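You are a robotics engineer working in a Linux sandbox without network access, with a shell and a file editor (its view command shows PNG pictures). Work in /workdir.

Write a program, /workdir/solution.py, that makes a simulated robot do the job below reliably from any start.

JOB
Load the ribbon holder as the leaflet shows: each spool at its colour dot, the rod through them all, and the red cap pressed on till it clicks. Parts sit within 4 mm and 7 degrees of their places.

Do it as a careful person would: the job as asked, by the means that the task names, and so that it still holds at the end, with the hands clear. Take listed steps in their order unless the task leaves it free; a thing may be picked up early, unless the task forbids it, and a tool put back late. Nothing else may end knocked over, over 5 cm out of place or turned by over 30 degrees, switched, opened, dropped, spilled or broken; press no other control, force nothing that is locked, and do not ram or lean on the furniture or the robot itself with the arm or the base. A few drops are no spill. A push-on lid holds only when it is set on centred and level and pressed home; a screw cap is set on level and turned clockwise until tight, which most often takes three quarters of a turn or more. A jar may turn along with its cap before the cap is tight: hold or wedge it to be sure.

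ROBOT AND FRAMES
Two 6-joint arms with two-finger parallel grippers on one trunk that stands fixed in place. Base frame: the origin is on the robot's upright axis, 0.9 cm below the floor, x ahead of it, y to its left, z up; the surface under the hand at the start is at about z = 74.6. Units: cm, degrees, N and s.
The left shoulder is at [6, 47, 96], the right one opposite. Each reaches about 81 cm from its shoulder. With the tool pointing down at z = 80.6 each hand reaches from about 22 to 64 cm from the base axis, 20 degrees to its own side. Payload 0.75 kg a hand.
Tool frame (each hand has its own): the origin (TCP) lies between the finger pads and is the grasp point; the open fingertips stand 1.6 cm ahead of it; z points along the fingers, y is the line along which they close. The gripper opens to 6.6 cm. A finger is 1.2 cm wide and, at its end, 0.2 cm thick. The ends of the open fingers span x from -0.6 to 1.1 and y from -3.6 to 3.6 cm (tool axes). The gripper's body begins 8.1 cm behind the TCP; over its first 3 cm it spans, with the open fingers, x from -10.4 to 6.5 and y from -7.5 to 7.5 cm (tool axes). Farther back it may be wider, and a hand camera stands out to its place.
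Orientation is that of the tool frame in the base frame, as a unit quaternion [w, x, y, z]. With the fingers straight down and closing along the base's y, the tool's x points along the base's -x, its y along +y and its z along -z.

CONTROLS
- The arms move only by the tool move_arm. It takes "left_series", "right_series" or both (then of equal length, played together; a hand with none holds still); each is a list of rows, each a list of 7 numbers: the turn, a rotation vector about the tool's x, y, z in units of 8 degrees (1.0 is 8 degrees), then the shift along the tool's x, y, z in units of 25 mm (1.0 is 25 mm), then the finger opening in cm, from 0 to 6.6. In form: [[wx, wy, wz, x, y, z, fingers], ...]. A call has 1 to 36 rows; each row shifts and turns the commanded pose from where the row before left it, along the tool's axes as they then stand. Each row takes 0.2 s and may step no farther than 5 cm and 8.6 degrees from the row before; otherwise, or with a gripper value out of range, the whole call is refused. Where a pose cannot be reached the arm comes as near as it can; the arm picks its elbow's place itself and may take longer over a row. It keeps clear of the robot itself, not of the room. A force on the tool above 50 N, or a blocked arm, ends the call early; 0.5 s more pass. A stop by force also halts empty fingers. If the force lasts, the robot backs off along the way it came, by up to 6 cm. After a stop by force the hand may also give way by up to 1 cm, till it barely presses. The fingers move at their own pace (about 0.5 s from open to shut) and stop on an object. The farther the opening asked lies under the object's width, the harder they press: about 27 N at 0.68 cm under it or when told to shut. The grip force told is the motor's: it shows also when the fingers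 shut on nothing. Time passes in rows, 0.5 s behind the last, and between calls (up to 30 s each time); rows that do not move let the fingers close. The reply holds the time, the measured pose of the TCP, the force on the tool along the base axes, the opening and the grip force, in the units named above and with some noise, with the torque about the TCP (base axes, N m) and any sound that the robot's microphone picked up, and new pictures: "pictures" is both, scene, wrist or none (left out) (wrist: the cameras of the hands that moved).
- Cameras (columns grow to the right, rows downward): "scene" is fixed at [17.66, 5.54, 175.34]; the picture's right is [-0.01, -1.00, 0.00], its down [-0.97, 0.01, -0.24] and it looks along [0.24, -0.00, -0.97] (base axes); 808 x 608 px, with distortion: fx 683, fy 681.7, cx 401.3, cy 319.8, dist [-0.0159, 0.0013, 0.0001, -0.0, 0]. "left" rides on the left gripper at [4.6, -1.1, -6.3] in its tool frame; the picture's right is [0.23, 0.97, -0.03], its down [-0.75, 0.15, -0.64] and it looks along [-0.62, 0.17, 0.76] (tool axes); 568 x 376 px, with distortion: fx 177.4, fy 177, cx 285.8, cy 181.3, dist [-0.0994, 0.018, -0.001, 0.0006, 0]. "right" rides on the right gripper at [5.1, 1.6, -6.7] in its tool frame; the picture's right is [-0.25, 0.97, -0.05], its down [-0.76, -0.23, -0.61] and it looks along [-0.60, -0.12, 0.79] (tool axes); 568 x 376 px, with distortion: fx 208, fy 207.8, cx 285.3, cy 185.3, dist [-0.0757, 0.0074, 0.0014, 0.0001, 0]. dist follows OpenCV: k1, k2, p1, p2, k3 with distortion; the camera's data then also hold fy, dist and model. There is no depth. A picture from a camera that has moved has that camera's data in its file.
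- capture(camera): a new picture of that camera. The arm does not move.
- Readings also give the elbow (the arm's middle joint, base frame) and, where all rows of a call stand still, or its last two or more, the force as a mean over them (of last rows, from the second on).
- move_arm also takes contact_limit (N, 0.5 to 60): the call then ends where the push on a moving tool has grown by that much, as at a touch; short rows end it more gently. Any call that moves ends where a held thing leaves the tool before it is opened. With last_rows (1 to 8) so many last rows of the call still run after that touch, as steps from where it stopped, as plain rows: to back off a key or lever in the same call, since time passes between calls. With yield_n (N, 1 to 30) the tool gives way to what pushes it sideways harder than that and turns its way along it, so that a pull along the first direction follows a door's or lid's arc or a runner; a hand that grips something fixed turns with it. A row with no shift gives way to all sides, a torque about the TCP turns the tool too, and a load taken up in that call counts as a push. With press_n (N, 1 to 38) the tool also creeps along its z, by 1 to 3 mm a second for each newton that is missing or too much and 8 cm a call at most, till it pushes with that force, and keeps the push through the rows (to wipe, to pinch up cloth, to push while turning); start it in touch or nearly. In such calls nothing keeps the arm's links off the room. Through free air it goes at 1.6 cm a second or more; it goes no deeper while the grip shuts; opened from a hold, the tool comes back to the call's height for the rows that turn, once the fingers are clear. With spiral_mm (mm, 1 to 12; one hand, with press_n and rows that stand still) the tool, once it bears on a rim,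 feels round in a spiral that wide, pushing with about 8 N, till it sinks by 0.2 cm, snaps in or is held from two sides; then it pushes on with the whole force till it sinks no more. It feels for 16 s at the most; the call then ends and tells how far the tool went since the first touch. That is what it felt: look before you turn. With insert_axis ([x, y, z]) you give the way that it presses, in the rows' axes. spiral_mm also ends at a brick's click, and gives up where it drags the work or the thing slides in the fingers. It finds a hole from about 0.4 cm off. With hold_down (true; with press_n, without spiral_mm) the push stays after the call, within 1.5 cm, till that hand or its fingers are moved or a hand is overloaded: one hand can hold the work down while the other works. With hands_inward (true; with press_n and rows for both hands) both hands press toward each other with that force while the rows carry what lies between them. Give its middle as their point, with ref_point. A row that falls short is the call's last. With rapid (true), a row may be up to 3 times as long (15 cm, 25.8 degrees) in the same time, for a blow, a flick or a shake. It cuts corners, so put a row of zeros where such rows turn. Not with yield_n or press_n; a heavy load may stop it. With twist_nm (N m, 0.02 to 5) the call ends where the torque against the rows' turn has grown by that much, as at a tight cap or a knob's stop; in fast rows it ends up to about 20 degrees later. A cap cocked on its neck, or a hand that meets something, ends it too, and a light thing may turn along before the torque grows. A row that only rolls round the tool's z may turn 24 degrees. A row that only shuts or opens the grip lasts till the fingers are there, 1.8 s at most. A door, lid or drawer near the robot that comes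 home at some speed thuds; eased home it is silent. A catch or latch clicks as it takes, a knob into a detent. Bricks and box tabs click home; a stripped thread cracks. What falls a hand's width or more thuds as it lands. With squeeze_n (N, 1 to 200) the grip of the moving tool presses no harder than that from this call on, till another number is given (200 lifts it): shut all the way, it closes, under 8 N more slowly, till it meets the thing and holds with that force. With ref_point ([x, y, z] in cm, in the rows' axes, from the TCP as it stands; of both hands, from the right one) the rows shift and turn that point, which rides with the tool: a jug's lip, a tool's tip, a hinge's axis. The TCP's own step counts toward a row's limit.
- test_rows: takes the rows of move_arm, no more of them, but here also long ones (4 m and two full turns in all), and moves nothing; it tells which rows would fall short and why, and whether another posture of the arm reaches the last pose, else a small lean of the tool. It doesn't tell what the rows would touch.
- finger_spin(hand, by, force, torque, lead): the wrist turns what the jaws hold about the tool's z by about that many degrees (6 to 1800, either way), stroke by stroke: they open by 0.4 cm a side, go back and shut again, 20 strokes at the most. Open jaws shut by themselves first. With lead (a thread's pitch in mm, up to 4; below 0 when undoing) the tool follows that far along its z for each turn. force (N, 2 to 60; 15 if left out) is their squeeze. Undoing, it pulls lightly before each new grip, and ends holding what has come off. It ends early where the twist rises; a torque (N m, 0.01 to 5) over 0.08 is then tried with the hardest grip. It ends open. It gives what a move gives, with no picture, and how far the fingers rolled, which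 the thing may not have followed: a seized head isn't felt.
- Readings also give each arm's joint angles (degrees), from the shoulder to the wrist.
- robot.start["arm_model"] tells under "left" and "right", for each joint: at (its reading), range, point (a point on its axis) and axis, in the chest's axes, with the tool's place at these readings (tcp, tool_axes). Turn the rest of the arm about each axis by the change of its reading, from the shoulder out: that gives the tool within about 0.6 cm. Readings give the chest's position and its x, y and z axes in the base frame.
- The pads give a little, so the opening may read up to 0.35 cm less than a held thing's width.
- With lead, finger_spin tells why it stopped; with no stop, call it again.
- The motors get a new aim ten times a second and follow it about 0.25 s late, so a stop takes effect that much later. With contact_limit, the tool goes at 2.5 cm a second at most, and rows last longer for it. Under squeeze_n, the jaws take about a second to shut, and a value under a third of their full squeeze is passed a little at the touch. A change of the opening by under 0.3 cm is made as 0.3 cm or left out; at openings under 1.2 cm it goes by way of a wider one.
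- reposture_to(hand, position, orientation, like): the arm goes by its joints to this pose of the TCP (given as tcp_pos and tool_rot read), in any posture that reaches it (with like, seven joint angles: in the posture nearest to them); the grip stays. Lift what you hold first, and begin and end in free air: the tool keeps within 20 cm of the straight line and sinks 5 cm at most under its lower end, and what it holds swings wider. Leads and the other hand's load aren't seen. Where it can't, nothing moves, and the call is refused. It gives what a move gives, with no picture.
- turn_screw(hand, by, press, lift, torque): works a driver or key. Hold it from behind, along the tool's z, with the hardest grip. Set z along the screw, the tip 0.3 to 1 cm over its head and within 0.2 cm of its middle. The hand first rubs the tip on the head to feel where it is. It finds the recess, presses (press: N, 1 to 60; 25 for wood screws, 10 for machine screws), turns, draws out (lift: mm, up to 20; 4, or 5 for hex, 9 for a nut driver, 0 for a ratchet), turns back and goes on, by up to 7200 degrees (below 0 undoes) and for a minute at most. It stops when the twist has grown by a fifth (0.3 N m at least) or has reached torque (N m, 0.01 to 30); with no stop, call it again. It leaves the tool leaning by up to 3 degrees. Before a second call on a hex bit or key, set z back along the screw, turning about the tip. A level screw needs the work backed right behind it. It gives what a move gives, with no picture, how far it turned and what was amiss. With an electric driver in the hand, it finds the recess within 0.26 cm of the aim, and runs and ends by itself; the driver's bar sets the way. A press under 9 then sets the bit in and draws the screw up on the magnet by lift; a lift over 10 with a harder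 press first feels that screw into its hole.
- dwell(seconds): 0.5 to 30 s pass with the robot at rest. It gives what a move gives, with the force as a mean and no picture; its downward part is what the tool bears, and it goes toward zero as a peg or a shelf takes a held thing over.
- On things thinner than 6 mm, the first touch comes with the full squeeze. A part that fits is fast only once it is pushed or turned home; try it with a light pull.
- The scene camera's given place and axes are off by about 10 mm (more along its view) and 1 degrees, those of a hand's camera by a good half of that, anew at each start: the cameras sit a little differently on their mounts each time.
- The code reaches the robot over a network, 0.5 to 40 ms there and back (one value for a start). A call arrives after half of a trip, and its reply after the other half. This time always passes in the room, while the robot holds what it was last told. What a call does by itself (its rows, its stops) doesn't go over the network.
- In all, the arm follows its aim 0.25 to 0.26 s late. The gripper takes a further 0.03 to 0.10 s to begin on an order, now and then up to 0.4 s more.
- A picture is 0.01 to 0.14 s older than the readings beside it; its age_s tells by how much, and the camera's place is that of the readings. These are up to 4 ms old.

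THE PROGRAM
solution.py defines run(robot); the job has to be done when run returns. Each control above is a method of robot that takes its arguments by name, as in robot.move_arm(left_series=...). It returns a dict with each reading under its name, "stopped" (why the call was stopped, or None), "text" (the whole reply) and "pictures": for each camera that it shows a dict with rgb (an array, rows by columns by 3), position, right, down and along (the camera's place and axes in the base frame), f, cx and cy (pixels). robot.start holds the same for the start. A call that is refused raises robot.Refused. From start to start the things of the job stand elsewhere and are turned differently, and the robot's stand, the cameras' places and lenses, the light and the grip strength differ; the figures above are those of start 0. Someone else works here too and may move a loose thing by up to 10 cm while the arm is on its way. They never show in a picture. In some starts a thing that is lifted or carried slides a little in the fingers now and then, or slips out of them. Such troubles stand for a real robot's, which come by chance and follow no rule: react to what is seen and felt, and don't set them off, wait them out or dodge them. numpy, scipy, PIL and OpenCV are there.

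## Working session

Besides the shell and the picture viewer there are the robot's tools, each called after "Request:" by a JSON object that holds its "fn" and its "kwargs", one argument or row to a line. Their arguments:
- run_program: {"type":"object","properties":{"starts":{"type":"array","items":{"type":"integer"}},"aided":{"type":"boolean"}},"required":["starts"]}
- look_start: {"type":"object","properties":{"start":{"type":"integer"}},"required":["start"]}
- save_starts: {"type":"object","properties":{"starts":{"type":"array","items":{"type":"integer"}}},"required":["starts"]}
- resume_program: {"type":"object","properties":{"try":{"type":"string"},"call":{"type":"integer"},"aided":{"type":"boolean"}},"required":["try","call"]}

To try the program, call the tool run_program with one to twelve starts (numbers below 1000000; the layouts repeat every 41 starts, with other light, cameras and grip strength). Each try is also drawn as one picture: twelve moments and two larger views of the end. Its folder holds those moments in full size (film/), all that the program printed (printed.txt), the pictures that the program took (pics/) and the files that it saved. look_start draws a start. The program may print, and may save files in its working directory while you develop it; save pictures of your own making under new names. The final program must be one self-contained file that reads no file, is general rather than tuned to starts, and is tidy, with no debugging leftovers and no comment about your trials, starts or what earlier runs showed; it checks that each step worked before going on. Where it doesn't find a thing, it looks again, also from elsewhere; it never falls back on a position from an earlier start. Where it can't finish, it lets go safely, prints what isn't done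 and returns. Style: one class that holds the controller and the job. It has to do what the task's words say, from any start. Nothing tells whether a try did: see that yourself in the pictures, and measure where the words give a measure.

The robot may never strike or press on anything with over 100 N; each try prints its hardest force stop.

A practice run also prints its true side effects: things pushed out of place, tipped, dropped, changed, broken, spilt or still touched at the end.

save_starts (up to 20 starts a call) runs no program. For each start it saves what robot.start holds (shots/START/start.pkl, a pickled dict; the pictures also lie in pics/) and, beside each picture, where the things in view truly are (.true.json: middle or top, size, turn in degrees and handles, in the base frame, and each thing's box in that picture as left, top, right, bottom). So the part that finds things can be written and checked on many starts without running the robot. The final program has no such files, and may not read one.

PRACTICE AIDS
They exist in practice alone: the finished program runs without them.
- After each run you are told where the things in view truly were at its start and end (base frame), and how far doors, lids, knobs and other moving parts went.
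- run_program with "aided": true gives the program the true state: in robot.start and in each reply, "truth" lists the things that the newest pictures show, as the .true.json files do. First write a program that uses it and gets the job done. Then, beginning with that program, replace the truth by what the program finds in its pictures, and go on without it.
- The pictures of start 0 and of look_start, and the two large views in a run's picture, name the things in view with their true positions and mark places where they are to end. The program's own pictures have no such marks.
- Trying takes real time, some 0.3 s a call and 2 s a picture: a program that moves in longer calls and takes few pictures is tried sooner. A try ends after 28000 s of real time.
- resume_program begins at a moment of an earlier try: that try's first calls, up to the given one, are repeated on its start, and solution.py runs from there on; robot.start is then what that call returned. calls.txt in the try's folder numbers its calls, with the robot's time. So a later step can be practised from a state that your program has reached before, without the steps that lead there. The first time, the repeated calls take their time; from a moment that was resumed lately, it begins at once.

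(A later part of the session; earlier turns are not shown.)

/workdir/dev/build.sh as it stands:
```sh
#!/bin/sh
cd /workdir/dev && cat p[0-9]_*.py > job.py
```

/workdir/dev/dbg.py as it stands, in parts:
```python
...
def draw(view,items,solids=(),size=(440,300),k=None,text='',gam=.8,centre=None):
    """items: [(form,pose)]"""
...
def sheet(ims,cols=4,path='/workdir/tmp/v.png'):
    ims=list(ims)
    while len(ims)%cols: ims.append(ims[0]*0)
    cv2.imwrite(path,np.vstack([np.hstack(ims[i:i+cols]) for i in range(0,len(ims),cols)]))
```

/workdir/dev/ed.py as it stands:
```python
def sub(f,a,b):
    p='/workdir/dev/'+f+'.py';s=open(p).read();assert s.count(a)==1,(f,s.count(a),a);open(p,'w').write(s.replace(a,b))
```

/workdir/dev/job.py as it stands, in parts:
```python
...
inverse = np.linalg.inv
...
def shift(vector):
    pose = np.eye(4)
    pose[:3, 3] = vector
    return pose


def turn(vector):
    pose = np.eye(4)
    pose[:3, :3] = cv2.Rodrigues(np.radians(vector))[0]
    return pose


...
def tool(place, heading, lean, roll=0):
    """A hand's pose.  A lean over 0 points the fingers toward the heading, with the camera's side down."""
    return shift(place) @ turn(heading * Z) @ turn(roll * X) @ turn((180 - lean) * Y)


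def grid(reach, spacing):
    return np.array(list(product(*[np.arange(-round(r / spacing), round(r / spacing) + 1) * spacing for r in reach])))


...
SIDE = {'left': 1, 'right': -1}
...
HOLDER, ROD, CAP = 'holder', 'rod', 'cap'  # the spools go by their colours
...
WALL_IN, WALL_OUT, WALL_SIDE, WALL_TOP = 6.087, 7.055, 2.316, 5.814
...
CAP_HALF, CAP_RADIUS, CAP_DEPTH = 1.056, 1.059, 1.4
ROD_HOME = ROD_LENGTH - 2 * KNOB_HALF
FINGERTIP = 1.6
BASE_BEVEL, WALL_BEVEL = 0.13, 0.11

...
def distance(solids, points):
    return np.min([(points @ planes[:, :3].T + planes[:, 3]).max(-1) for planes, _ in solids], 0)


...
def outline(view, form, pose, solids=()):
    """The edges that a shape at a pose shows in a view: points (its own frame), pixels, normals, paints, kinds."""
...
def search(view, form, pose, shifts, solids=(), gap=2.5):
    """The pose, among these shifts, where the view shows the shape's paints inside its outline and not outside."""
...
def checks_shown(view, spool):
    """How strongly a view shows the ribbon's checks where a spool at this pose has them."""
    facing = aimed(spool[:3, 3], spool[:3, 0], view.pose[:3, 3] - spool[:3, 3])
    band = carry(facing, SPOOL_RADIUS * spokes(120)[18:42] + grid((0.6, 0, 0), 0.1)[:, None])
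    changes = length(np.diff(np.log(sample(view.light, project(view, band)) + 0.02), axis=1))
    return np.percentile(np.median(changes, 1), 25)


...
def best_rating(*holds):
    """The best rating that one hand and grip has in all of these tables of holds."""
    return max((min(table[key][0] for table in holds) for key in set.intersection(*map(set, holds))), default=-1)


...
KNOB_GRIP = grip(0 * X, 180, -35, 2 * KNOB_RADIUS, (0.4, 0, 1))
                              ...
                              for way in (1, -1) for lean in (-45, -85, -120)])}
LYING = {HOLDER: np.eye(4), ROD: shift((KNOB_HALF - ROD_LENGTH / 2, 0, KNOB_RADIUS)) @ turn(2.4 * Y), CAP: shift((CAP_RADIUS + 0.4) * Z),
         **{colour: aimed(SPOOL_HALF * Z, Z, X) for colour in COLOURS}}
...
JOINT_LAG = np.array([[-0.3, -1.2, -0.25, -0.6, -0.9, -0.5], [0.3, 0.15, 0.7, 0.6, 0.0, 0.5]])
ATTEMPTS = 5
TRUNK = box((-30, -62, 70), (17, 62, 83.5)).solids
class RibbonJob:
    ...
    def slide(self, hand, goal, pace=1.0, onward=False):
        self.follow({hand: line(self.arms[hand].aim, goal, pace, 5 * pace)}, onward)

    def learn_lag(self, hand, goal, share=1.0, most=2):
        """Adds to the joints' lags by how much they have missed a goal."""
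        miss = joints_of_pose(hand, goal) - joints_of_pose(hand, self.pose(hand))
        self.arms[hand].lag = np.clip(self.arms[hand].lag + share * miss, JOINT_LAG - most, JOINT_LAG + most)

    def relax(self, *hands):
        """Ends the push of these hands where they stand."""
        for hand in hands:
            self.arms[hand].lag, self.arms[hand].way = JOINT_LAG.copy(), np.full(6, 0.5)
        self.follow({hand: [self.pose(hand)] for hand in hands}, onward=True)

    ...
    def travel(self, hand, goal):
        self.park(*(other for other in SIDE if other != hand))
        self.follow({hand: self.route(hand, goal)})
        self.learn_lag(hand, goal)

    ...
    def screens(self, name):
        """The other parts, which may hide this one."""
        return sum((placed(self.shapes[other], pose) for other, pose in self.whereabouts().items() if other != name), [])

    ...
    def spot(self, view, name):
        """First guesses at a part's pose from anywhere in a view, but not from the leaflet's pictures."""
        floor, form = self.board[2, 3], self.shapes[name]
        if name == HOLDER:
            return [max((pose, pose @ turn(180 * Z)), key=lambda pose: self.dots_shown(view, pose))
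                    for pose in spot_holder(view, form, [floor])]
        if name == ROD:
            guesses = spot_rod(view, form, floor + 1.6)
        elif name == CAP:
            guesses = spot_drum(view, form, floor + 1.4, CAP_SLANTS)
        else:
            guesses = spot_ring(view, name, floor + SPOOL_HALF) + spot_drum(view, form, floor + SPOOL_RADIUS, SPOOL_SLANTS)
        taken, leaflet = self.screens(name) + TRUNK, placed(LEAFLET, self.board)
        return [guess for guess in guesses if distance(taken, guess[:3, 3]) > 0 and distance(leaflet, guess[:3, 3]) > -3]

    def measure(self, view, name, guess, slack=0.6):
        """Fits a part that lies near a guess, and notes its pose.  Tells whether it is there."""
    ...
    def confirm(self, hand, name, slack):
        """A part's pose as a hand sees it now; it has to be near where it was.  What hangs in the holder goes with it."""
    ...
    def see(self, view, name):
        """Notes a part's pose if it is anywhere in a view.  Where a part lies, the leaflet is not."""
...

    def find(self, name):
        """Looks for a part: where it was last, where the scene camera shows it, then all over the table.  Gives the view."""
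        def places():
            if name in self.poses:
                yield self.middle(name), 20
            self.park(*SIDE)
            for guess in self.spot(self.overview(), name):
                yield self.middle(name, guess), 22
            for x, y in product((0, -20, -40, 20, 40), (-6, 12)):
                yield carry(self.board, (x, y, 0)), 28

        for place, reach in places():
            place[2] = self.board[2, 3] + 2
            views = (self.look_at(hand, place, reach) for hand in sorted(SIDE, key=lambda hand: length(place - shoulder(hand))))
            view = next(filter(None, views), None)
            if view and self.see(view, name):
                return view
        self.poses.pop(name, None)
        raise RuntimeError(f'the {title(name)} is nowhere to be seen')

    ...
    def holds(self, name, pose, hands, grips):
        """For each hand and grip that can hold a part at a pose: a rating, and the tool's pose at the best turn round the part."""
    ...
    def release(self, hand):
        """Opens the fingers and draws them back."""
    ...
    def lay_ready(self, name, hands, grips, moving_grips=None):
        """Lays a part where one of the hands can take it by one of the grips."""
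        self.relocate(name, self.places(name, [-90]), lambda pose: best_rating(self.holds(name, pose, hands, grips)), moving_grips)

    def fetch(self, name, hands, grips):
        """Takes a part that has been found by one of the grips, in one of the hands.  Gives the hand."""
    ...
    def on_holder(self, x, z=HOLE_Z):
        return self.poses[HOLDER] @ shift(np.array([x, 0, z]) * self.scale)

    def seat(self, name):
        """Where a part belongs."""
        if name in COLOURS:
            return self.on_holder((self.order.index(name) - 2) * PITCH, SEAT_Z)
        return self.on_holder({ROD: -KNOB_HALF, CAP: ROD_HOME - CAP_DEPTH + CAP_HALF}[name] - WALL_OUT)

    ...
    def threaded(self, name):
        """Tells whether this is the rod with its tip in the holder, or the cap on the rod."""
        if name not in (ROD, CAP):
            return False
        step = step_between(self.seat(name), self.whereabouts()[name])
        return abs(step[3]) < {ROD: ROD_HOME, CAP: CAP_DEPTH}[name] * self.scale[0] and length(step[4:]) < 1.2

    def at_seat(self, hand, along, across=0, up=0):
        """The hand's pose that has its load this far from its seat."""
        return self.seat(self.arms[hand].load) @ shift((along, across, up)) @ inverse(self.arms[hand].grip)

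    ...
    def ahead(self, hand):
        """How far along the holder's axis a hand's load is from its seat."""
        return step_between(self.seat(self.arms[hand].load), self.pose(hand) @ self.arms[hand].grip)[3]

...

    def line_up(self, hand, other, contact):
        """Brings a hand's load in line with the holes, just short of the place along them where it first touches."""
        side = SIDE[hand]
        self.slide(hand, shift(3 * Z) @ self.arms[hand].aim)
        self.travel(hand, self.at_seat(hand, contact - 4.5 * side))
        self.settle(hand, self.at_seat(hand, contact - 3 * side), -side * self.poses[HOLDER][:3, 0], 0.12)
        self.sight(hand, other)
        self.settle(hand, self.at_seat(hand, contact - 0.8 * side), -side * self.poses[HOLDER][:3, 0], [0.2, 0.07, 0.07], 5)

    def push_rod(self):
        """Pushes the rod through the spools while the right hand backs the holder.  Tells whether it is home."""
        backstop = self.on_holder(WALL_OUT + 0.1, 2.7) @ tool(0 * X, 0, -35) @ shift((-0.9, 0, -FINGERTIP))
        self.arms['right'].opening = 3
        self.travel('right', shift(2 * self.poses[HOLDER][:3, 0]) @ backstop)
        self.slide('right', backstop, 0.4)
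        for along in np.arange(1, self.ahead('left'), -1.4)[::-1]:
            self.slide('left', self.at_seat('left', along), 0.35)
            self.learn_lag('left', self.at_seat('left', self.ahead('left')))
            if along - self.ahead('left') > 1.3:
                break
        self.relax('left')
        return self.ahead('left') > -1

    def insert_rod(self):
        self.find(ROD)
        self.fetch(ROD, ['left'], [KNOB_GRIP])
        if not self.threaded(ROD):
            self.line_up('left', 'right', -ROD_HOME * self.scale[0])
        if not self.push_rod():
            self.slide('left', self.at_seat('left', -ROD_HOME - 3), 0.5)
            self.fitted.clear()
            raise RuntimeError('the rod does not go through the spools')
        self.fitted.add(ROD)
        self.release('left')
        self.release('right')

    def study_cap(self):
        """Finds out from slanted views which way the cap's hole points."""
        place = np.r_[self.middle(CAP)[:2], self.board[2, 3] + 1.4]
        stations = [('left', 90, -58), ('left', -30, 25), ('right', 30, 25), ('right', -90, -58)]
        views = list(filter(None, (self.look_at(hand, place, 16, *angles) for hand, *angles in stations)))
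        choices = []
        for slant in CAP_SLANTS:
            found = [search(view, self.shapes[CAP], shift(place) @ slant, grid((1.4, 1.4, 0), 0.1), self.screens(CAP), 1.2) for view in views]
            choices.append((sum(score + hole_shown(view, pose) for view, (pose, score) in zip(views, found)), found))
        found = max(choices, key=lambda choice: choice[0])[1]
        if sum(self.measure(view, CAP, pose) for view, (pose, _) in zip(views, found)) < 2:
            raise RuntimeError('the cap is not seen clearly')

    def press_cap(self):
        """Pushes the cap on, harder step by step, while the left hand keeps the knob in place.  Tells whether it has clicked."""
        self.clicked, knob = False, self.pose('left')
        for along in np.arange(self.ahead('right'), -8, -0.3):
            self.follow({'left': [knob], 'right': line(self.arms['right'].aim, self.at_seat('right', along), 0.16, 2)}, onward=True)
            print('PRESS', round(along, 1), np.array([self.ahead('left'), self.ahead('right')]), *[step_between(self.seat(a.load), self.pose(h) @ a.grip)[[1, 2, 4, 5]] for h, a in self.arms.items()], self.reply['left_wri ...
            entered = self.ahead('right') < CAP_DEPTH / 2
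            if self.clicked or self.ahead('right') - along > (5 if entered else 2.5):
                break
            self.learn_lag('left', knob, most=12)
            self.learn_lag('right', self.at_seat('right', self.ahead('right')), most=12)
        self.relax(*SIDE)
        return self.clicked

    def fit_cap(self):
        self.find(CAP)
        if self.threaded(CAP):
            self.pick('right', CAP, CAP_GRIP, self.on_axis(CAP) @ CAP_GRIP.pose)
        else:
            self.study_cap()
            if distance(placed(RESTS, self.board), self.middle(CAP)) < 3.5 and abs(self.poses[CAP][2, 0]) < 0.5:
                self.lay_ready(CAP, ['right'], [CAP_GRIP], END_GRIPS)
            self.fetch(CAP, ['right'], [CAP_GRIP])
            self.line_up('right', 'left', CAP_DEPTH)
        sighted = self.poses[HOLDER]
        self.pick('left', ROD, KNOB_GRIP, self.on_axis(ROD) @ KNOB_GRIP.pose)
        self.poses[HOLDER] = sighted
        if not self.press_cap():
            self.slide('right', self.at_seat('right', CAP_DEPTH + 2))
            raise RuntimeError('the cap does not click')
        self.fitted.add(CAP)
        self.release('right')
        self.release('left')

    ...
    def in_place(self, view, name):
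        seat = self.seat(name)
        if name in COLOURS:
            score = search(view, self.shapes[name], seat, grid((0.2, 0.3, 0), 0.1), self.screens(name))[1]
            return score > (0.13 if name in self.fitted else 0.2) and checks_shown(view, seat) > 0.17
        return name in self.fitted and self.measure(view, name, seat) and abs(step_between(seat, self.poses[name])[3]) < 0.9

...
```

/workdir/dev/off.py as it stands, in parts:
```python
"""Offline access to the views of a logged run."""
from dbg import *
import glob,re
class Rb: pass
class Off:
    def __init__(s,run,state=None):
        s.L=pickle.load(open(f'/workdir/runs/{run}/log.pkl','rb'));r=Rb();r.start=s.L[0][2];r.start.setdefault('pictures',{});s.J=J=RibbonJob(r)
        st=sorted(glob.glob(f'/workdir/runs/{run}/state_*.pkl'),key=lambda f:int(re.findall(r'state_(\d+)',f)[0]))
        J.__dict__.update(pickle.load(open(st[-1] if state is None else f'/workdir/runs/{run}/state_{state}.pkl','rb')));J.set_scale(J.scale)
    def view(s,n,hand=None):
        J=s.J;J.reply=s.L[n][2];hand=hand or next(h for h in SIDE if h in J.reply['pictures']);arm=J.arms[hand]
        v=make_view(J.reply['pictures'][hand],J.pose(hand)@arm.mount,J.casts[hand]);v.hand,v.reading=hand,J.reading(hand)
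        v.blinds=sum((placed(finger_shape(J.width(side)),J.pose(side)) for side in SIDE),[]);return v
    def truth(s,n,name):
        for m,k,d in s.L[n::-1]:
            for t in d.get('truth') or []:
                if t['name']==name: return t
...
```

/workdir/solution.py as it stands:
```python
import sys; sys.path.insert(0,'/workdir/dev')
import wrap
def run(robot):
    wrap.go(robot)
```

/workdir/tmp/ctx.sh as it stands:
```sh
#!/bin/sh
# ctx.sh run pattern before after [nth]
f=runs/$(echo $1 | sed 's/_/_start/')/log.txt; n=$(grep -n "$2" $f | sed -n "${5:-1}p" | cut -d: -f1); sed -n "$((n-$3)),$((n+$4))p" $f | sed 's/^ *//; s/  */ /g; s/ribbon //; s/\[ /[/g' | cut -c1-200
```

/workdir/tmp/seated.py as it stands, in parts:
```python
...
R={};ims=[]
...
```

```bash
cd /workdir; grep "end cap\|heard" runs/010_start35/log.txt | tail -3; tail -8 runs/010_start35/log.txt | grep cap | cut -c1-170; tmp/ctx.sh 010_35 RAISED 4 0 | grep "~"; echo; tmp/ctx.sh 010_5 RAISED 42 0 | grep -v "look_at\|~.*spool"; echo;  tmp/ctx.sh 010_5 RAISED 14 0 2
```

```text
      ~[325] rod end cap [38.9, -15.9, 78.5] -> [38.7, -15.5, 78.6] yaw 180.0 tilt 90
      ~[327] rod end cap [38.8, -15.2, 78.6] -> [39.0, -14.9, 78.6] yaw 180.0 tilt 89
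  [339] !! None {'heard': 'snap'}
        fit 140 c347 cap 43 1.00 at [ 38.77 -14.2   78.56] ax -92.0/0.4 d [ 0.    0.03 -1.42  0.06 -0.07 -0.27] err [-0.43 -0.1   0.06] true yaw 179.0 tilt 90
~[62] red spool [47.8, -34.0, 75.5] -> [49.3, -28.4, 75.5] yaw 54.0 tilt 0

~[228] rod [45.0, 14.1, 74.2] -> [45.0, 12.7, 74.3] yaw -5.0 tilt 89
[227] slide(left,[45.45 20.52 74.85],0.35) ..228 miss [0.03 0.11 0.05] [0.03 -0.01 0.3 ] F [-5.3, 2.7, 2.2]
~[229] rod [45.0, 12.7, 74.3] -> [45.1, 11.4, 74.3] yaw -5.0 tilt 89
[228] slide(left,[45.43 19.12 74.86],0.35) ..229 miss [0.03 0.19 0.03] [0.19 0.2 -0.08] F [-5.9, 3.3, 3.2]
~[230] rod [45.1, 11.4, 74.3] -> [45.1, 10.3, 74.2] yaw -4.0 tilt 89
[229] slide(left,[45.41 17.72 74.87],0.35) ..230 miss [0.15 0.44 -0.02] [-0.38 -0.65 0.5 ] F [-7.4, 3.9, 4.7]
~[231] rod [45.1, 10.3, 74.2] -> [45.1, 8.9, 74.2] yaw -7.0 tilt 89
[230] slide(left,[45.39 16.32 74.87],0.35) ..231 miss [0. 0.45 -0.13] [0.31 0.01 0.04] F [-6.2, 4.6, 4.4]
~[232] rod [45.1, 8.9, 74.2] -> [45.0, 7.6, 74.3] yaw -7.0 tilt 89
[231] slide(left,[45.37 14.92 74.88],0.35) ..232 miss [0. 0.57 -0.04] [-0.26 -0.18 0.09] F [-6.1, 4.0, 3.0]
~[233] rod [45.0, 7.6, 74.3] -> [45.1, 6.1, 74.3] yaw -6.0 tilt 89
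[232] slide(left,[45.35 13.53 74.88],0.35) ..233 miss [0.03 0.47 -0.01] [0.04 -0.38 0.1 ] F [-6.9, 3.9, 3.5]
~[234] rod [45.1, 6.1, 74.3] -> [45.0, 4.7, 74.4] yaw -7.0 tilt 88
[233] slide(left,[45.33 12.13 74.89],0.35) ..234 miss [-0.05 0.48 -0.02] [0.05 0.09 -0.08] F [-6.2, 3.9, 3.9]
~[235] rod [45.0, 4.7, 74.4] -> [45.1, 3.4, 74.4] yaw -8.0 tilt 88
[234] slide(left,[45.31 10.73 74.9 ],0.35) ..235 miss [0.03 0.55 -0.02] [0.09 0.14 -0.08] F [-6.5, 4.9, 4.1]
~[236] holder [45.1, 0.7, 73.3] -> [45.4, 0.3, 73.3] yaw -90.0 tilt 0
~[236] rod [45.1, 3.4, 74.4] -> [45.4, 2.6, 74.4] yaw -5.0 tilt 89
[235] slide(left,[45.29 9.33 74.9 ],0.35) ..236 miss [0.38 1.21 0.01] [0.24 -0.35 0.05] F [-10.8, 10.7, 8.0]
~[237] holder [45.4, 0.3, 73.3] -> [45.9, -0.2, 73.3] yaw -89.0 tilt 0
~[237] rod [45.4, 2.6, 74.4] -> [45.9, 2.1, 74.3] yaw -4.0 tilt 89
[236] slide(left,[45.27 7.93 74.91],0.35) ..237 miss [0.77 2.04 -0.01] [0.47 -0.37 -0.83] F [-11.0, 14.2, 9.7]
[237] relax(left)
push_rod -> False
~[239] holder [45.9, -0.2, 73.3] -> [45.6, 0.8, 73.3] yaw -86.0 tilt 0
~[239] rod [45.9, 2.1, 74.3] -> [44.8, 19.2, 74.4] yaw -6.0 tilt 89
[238] slide(left,[45.55 27.55 74.83],0.50) ..239 miss [-0.15 -0.47 0.06] [0.02 0.31 0.76] F [7.2, -1.5, -5.8]
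RAISED the rod does not go through the spools in insert_rod

[337] slide(right,[37.88 -15.27 75.45]) ..338 miss [-0.41 0. -0.12] [0.17 0.96 0.88] F [5.5, 6.5, -5.4]
~[339] rod end cap [37.2, -14.8, 74.9] -> [38.7, -18.9, 74.3] yaw 178.0 tilt 90
[338] travel(right,[38.8 -19.34 74.74]) ..339 miss [0.13 0.01 0.07] [-0.1 -0.02 -0.52] F [-5.7, -4.6, 3.8]
~[340] rod end cap [38.7, -18.9, 74.3] -> [38.8, -19.0, 72.1] yaw 178.0 tilt 90
[339] slide(right,[38.8 -19.34 72.49],0.40) ..340 miss [0.22 -0.09 0.08] [-0.06 -0.5 -0.04] F [-4.7, -5.1, 2.7]
[340] relax(right)
[341] release(right)
~[342] rod end cap [38.7, -19.0, 72.1] -> [41.2, -18.8, 71.5] yaw -179.0 tilt 90
[341] open_to(right,3.57,0.31) -> 3.59
[342] slide(right,[39. -19.42 77.57]) ..343 miss [-0.08 0.09 0.11] [-0.18 0.49 0.18] F [-0.9, -1.4, -5.2]
[343] fetch(cap,['right'],.)
[343] pick(right,cap,.,[38.71 -20.3 72.36])
[343] travel(right,[38.71 -23.75 77.27]) ..344 miss [0.14 0.16 0.25] [-0.52 0.16 0.09] F [-6.5, -1.3, 3.4]
fit 138 c345 cap 15 0.23 at [40.4 -19.08 71.71] ax -88.9/-0.3 d [0. 0.08 1.13 -0.31 1.69 -0.07] err [-0.8 -0.28 0.21] true yaw -179.0 tilt 90
RAISED the cap is not where it was in pick
```

```bash
cd /workdir && grep "yellow\|RAISED" runs/010_start11/log.txt | sed 's/^ *//; s/  */ /g; s/ribbon //; s/\[ /[/g' | cut -c1-150 | awk 'NR<14 || NR%6==0' | head -32
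```

```text
fit 40 c44 yellow spool 150 0.94 at [50.11 0.78 71.63] ax 73.8/89.2 d [-0. -0.24 -0.81 0.05 -0.03 -0.14] err [-1.19 -0.92 0.33] true yaw 103.0 tilt 0
scale [0.9531, 0.965, 0.965] order ['red', 'yellow', 'black', 'green', 'blue'] board [39.7 -11.2 70.53] -93.84817504882812 (0.9659529659529658, 0.9797
fit 87 c150 yellow spool 160 1.00 at [51.17 1.18 71.12] ax 76.6/89.0 d [-0. -0.01 -0.21 -0.51 -0.41 1.06] err [-0.13 -0.52 -0.18] true yaw 103.0 tilt 
fit 88 c152 yellow spool 141 0.99 at [51.01 1.4 71.1 ] ax -1.5/89.9 d [-0. 0.91 -0.49 -0.01 -0.08 0.26] err [-0.29 -0.3 -0.2 ] true yaw 103.0 tilt 0
fit 89 c156 yellow spool 130 0.96 at [50.97 1.37 71.05] ax -69.7/89.9 d [-0. 0.04 -0.08 -0.05 -0.05 -0.01] err [-0.33 -0.33 -0.25] true yaw 103.0 tilt
~[160] yellow spool [51.5, 1.6, 71.4] -> [32.3, -1.7, 81.4] yaw 170.0 tilt 87
~[161] yellow spool [32.3, -1.7, 81.4] -> [29.1, -1.3, 81.2] yaw 176.0 tilt 91
~[163] yellow spool [29.1, -1.3, 81.2] -> [38.3, -0.4, 80.4] yaw -176.0 tilt 90
~[165] yellow spool [38.4, -0.4, 80.3] -> [38.1, -1.0, 80.0] yaw -177.0 tilt 90
~[168] yellow spool [38.0, -0.9, 79.9] -> [38.0, -0.8, 77.8] yaw -178.0 tilt 90
~[170] yellow spool [38.1, -0.9, 77.9] -> [38.1, -0.8, 75.8] yaw -179.0 tilt 90
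~[171] yellow spool [38.1, -0.8, 75.8] -> [38.1, -0.8, 74.4] yaw -178.0 tilt 90
fit 100 c179 yellow spool 27 0.47 at [37.83 -1.19 74.16] ax -88.5/-0.9 d [-0. 0.69 0.14 0.04 0.05 0.25] err [-0.27 -0.39 -0.04] true yaw -179.0 tilt 9
fit 105 c192 yellow spool 0 0.00 at [37.78 -1.15 73.9 ] ax -88.6/-0.2 d [0. 0. 0. -0. 0. 0.] err [-0.32 -0.35 -0.3 ] true yaw -179.0 tilt 90
RAISED the yellow spool is nowhere to be seen in find
RAISED the yellow spool is nowhere to be seen in find
```

```bash
cd /workdir && cat > tmp/t.py <<'E'
import sys;sys.path.insert(0,'dev')
from off import *
ims=[];R={}
for run in sys.argv[1:]:
    run=run.split('/')[-1];O=Off(run);J=O.J
    for a in J.arms.values(): a.load=None
    T=open(f'runs/{run}/log.txt').read().split('\n')
    for i,l in enumerate(T):
        if 'missing ->' not in l or 'missing -> []' in l: continue
        h=next(x for x in T[i::-1] if re.search(r'fit \d+ c\d+ holder',x))
        n=int(re.search(r' c(\d+) ',h)[1]);p=np.array(re.search(r'at \[(.*?)\]',h)[1].split(),float);b=float(re.search(r'ax (.*?)/',h)[1])
        v=O.view(n);J.poses={HOLDER:shift(p)@turn(b*Z)};H=O.truth(n,'ribbon holder');hs={}
        for c in COLOURS:
            t=O.truth(n,COLOURS[c]+' ribbon spool');hs[c]=h=t['centre'][2]-H['foot_top_z'][0]
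            if h>3: J.poses[c]=J.seat(c)
        J.measure(v,HOLDER,J.poses[HOLDER]);show=''
        for c,h in hs.items():
            s=search(v,J.shapes[c],J.seat(c),grid((.2,.3,0),.1),J.screens(c))[1];tex=checks_shown(v,J.seat(c))
            R.setdefault((COLOURS[c],'out' if h<3 else 'in' if h<4.3 else 'perch'),[]).append((s,tex))
            if 3<h<4.3 and (s<.2 or tex<.19): print(run,n,COLOURS[c],round(s,2),round(tex,2),len(outline(v,J.shapes[c],J.seat(c),J.screens(c))[0]));ims.append(draw(v,[(J.shapes[c],J.seat(c))],J.screens(c),k=4,text=run))
for k in sorted(R): a=np.array(R[k]);print(k,len(a),'min',a.min(0),'max',a.max(0))
if ims: sheet(ims[:6],3)
E
cp tmp/t.py tmp/seated.py; rm -f tmp/v.png; OMP_NUM_THREADS=1 python3 tmp/seated.py runs/009* runs/010*; grep -h -A3 "release(" runs/010*/log.txt | grep "~.*end cap" | sed 's/^ *//'
```

```text
009_start19 139 red 0.18 0.41 117
009_start19 181 red 0.2 0.39 117
009_start19 209 red 0.14 0.36 117
010_start11 147 blue 0.2 0.34 42
010_start11 177 yellow 0.4 0.17 54
010_start11 205 yellow 0.38 0.17 55
010_start11 231 blue 0.19 0.32 42
010_start11 231 yellow 0.38 0.15 54
010_start11 257 yellow 0.39 0.18 55
010_start11 283 blue 0.19 0.31 42
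010_start11 283 yellow 0.39 0.18 55
010_start11 307 yellow 0.4 0.18 54
010_start11 352 yellow 0.43 0.17 55
010_start3 204 yellow 0.4 0.16 44
010_start35 266 yellow 0.19 0.22 64
('black', 'in') 53 min [0.31 0.36] max [0.6  0.72]
('black', 'out') 62 min [-0.01  0.06] max [0.22 0.15]
('blue', 'in') 64 min [0.19 0.25] max [0.63 0.47]
('blue', 'out') 51 min [-0.01  0.05] max [0.07 0.13]
('green', 'in') 45 min [0.27 0.24] max [0.61 0.51]
('green', 'out') 70 min [-0.03  0.04] max [0.06 0.14]
('red', 'in') 87 min [0.14 0.21] max [0.48 0.51]
('red', 'out') 28 min [0.01 0.03] max [0.07 0.12]
('yellow', 'in') 55 min [0.19 0.15] max [0.62 0.32]
('yellow', 'out') 60 min [0.01 0.05] max [0.1  0.17]
~[377] rod end cap [31.0, -11.8, 72.3] -> [31.1, -11.6, 71.3] yaw 1.0 tilt 90
~[309] rod end cap [28.4, -15.8, 74.0] -> [28.4, -15.8, 73.6] yaw -2.0 tilt 90
~[328] rod end cap [43.1, -16.7, 70.9] -> [41.3, -16.6, 70.1] yaw -1.0 tilt 90
~[287] rod end cap [40.3, -12.4, 80.9] -> [41.8, -12.5, 80.5] yaw 180.0 tilt 90
~[292] rod end cap [30.4, -17.2, 76.1] -> [31.1, -17.1, 75.5] yaw 178.0 tilt 90
~[342] rod end cap [38.7, -19.0, 72.1] -> [41.2, -18.8, 71.5] yaw -179.0 tilt 90
```

View /workdir/tmp/v.png

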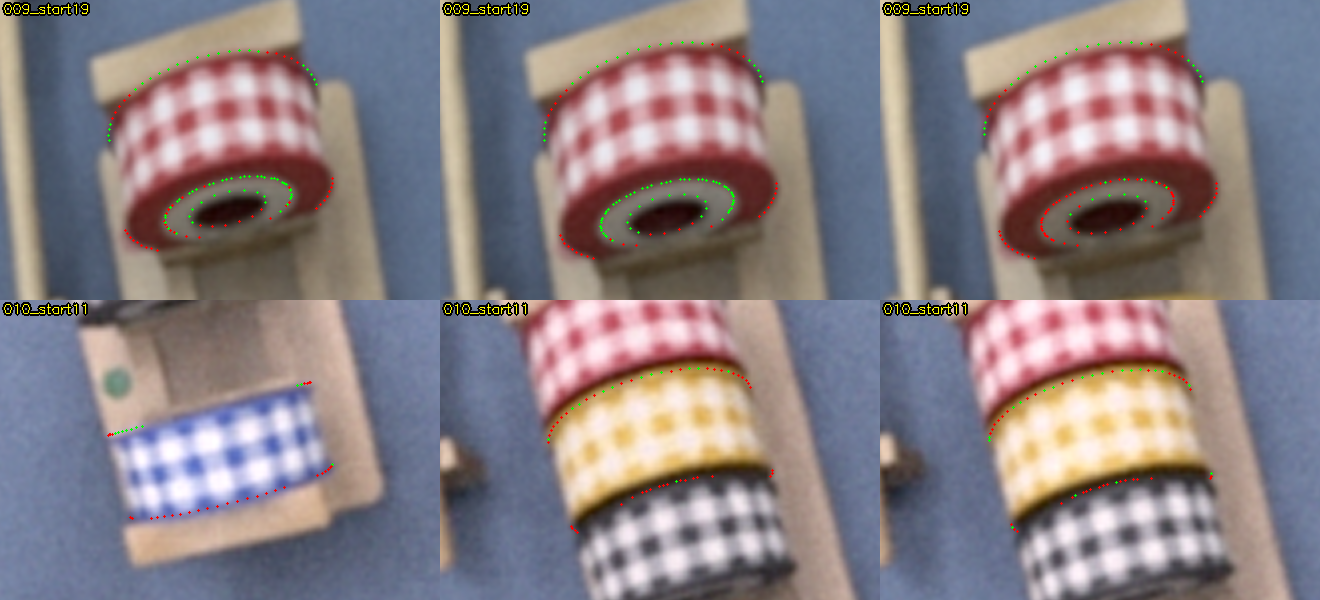

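```bash
cd /workdir && cat > tmp/e1.py <<'E'
import sys;sys.path.insert(0,'/workdir/dev')
from ed import sub
sub('p9_job',"""            return score > (0.13 if name in self.fitted else 0.2) and checks_shown(view, seat) > 0.17
""","""            seen_elsewhere = name in self.poses and name not in self.fitted
            return score * checks_shown(view, seat) > (0.05 if seen_elsewhere else 0.02)
""")
s=open('/workdir/dev/p9_job.py').read()
a=s.index("    def push_rod(");b=s.index("    def study_cap(")
s=s[:a]+'''    def back_holder(self):
        """Sets the right hand's fingers behind the holder, to both sides of where the rod comes out."""
        backstop = self.on_holder(WALL_OUT + 0.1, 2.7) @ tool(0 * X, 0, -35) @ shift((-0.9, 0, -FINGERTIP))
        self.arms['right'].opening = 3
        self.travel('right', shift(2 * self.poses[HOLDER][:3, 0]) @ backstop)
        self.slide('right', backstop, 0.4)

    def push_rod(self, slant):
        """Pushes the rod, turned by a slant about its middle, as far as it goes.  Tells whether it is home."""
        middle = self.middle(ROD, np.eye(4))

        def hold(along):
            return self.seat(ROD) @ shift(along * X + middle) @ turn(slant) @ shift(-middle) @ inverse(self.arms['left'].grip)

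        for along in np.arange(self.ahead('left') - 1, 2, 1):
            self.slide('left', hold(along), 0.35)
            if along - self.ahead('left') > 1.2:
                break
            self.learn_lag('left', hold(self.ahead('left')), 0.7)
        self.relax('left')
        self.confirm('right', HOLDER, 1.2)
        return self.ahead('left') > -0.8

    def insert_rod(self):
        self.find(ROD)
        self.fetch(ROD, ['left'], [KNOB_GRIP])
        if not self.threaded(ROD):
            self.line_up('left', 'right', -ROD_HOME * self.scale[0])
        self.back_holder()
        if not any(self.push_rod(slant) for slant in (0.4 * Y, 2.2 * Y, -1.8 * Y, 2 * Z, -2 * Z, 4 * Y)):
            self.slide('left', self.at_seat('left', -ROD_HOME - 3), 0.5)
            self.fitted.clear()
            raise RuntimeError('the rod does not go through the spools')
        self.fitted.add(ROD)
        self.release('left')
        self.release('right')

'''+s[b:]
a=s.index("    def study_cap(");b=s.index("    def press_cap(")
study=s[a:b];s=s[:a]+s[b:]
s=s.replace("            self.study_cap()\n","")
open('/workdir/dev/p9_job.py','w').write(s)
sub('p6_look',"    def find(self, name):",study+"    def find(self, name):")
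sub('p6_look',"""            if view and self.see(view, name):
""","""            if view and self.see(view, name):
                if name == CAP and not self.threaded(CAP):
                    self.study_cap()
""")
sub('p6_look',"""        return [guess for guess in guesses if distance(taken, guess[:3, 3]) > 0 and distance(leaflet, guess[:3, 3]) > -3]
""","""        guesses = [guess for guess in guesses if distance(taken, guess[:3, 3]) > 0 and distance(leaflet, guess[:3, 3]) > -3]
        if name in THREADED and self.fitted:
            half = THREADED[name] / 2 * self.poses[HOLDER][:3, 0]
            guesses.append(search(view, form, shift(half) @ self.seat(name), np.linspace(-half, half, 80), taken)[0])
        return guesses
""")
sub('p9_job',"""        if name not in (ROD, CAP):
""","""        if name not in THREADED:
""")
sub('p9_job',"< {ROD: ROD_HOME, CAP: CAP_DEPTH}[name] * self.scale[0]","< abs(THREADED[name]) * self.scale[0]")
sub('p2_shapes',"FINGERTIP = 1.6\n","THREADED = {ROD: -ROD_HOME, CAP: CAP_DEPTH}  # how far from its seat each of them first touches\nFINGERTIP = 1.6\n")
sub('p9_job',"""    def line_up(self, hand, other, contact):
        \"\"\"Brings a hand's load in line with the holes, just short of the place along them where it first touches.\"\"\"
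        side = SIDE[hand]
""","""    def line_up(self, hand, other):
        \"\"\"Brings a hand's load in line with the holes, just short of the place along them where it first touches.\"\"\"
        side, contact = SIDE[hand], THREADED[self.arms[hand].load] * self.scale[0]
""")
sub('p9_job',"self.line_up('left', 'right', -ROD_HOME * self.scale[0])","self.line_up('left', 'right')")
sub('p9_job',"self.line_up('right', 'left', CAP_DEPTH)","self.line_up('right', 'left')")
sub('p8_grip',"""best_rating(self.holds(name, pose, hands, grips)), moving_grips)
""","""best_rating(self.holds(name, pose, hands, grips)), moving_grips)
        self.find(name)
""")
sub('p5_ctrl',"CAP_RADIUS + 0.4) * Z","CAP_RADIUS + 0.1) * Z")
sub('p5_ctrl',"ATTEMPTS = 5","ATTEMPTS = 8")
E
python3 tmp/e1.py && sh dev/build.sh && grep -v "print('PRESS'" dev/job.py > tmp/final.py && cp solution.py tmp/stub.py && cp tmp/final.py solution.py && python3 -c "import solution"; wc solution.py
```

```text
 1399  9124 74402 solution.py
```

Request:
{"fn": "run_program", "kwargs": {
  "starts": [1,2]
}}

```text
start 1: the program ran to its end; ended at 786 s after 402 calls; force stops 0; side effects: none; picture: runs/011_start1/film.png
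truly, at the start (base frame, cm): ribbon holder middle [46.0, -8.8, 83.7], turned -106.0 degrees; red ribbon spool middle [54.1, -28.1, 81.8], turned -93.0 degrees; black ribbon spool middle [50.4, 22.9, 81.8], turned -17.0 degrees; green ribbon spool middle [47.3, -33.4, 81.8], turned 141.0 degrees; blue ribbon spool middle [35.7, -26.1, 81.8], turned 160.0 degrees; yellow ribbon spool middle [67.5, 17.2, 81.3], turned 102.0 degrees; ribbon rod middle [34.6, 8.2, 82.8], turned 4.0 degrees; rod end cap middle [35.9, -17.4, 82.4], turned 4.0 degrees; blue project board middle [45.6, -8.3, 81.5], turned -86.0 degrees; leaflet middle [74.0, -8.2, 93.5], turned -85.0 degrees
truly, at the end (base frame, cm): ribbon holder middle [43.2, -7.4, 83.7], turned -89.0 degrees; red ribbon spool middle [43.1, -2.4, 84.6], turned -179.0 degrees; black ribbon spool middle [43.2, -5.0, 84.6], turned -179.0 degrees; green ribbon spool middle [43.2, -7.5, 84.6], turned -179.0 degrees; blue ribbon spool middle [43.3, -9.9, 84.6], turned -179.0 degrees; yellow ribbon spool middle [43.3, -12.5, 84.6], turned -179.0 degrees; ribbon rod middle [43.2, -7.1, 84.6], turned 1.0 degrees; blue project board middle [45.7, -8.3, 81.5], turned -86.0 degrees
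The holder is loaded.

start 2: the program ran to its end; ended at 1666 s after 840 calls; force stops 0; side effects: none; picture: runs/011_start2/film.png
truly, at the start (base frame, cm): ribbon holder middle [50.6, -0.9, 78.7], turned -84.0 degrees; red ribbon spool middle [39.9, -17.0, 76.7], turned 23.0 degrees; black ribbon spool middle [60.0, -28.3, 76.7], turned -119.0 degrees; green ribbon spool middle [58.1, 32.0, 76.7], turned 148.0 degrees; yellow ribbon spool middle [44.4, -30.2, 76.7], turned -174.0 degrees; blue ribbon spool middle [55.3, 23.9, 76.7], turned 104.0 degrees; ribbon rod middle [40.9, 20.3, 77.8], turned 1.0 degrees; rod end cap middle [41.0, -5.1, 77.3], turned 1.0 degrees; blue project board middle [51.6, 3.4, 76.4], turned -89.0 degrees
truly, at the end (base frame, cm): ribbon holder middle [51.7, -1.3, 78.7], turned -93.0 degrees; red ribbon spool middle [52.0, 3.7, 79.6], turned -3.0 degrees; black ribbon spool middle [51.9, 1.2, 79.6], turned 177.0 degrees; green ribbon spool middle [51.7, -1.3, 79.6], turned -3.0 degrees; yellow ribbon spool middle [51.6, -3.8, 79.6], turned -3.0 degrees; blue ribbon spool middle [51.5, -6.3, 79.6], turned 177.0 degrees; ribbon rod middle [51.7, -1.2, 79.6], turned -3.0 degrees; rod end cap middle [51.3, -9.6, 79.6], turned -3.0 degrees
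Trouble: the views of the holder disagree.
Trouble: the cap does not click.
Trouble: the cap does not click.
Trouble: the cap does not click.
Trouble: the cap does not click.
Trouble: the cap does not click.
Trouble: the cap does not click.
Trouble: the cap does not click.
Not fitted: cap.
```

```bash
cd /workdir && ls runs | tail -12 && cat runs/011_start2/printed.txt | head -40 && wc -l runs/011_start2/calls.txt && ls runs/011_start2
```

```text
009_start14
009_start19
009_start27
009_start7
010_start11
010_start15
010_start3
010_start31
010_start35
010_start5
011_start1
011_start2
Trouble: the views of the holder disagree.
Trouble: the cap does not click.
Trouble: the cap does not click.
Trouble: the cap does not click.
Trouble: the cap does not click.
Trouble: the cap does not click.
Trouble: the cap does not click.
Trouble: the cap does not click.
Not fitted: cap.
840 runs/011_start2/calls.txt
calls.txt
film
film.png
pics
printed.txt
solution.py
```

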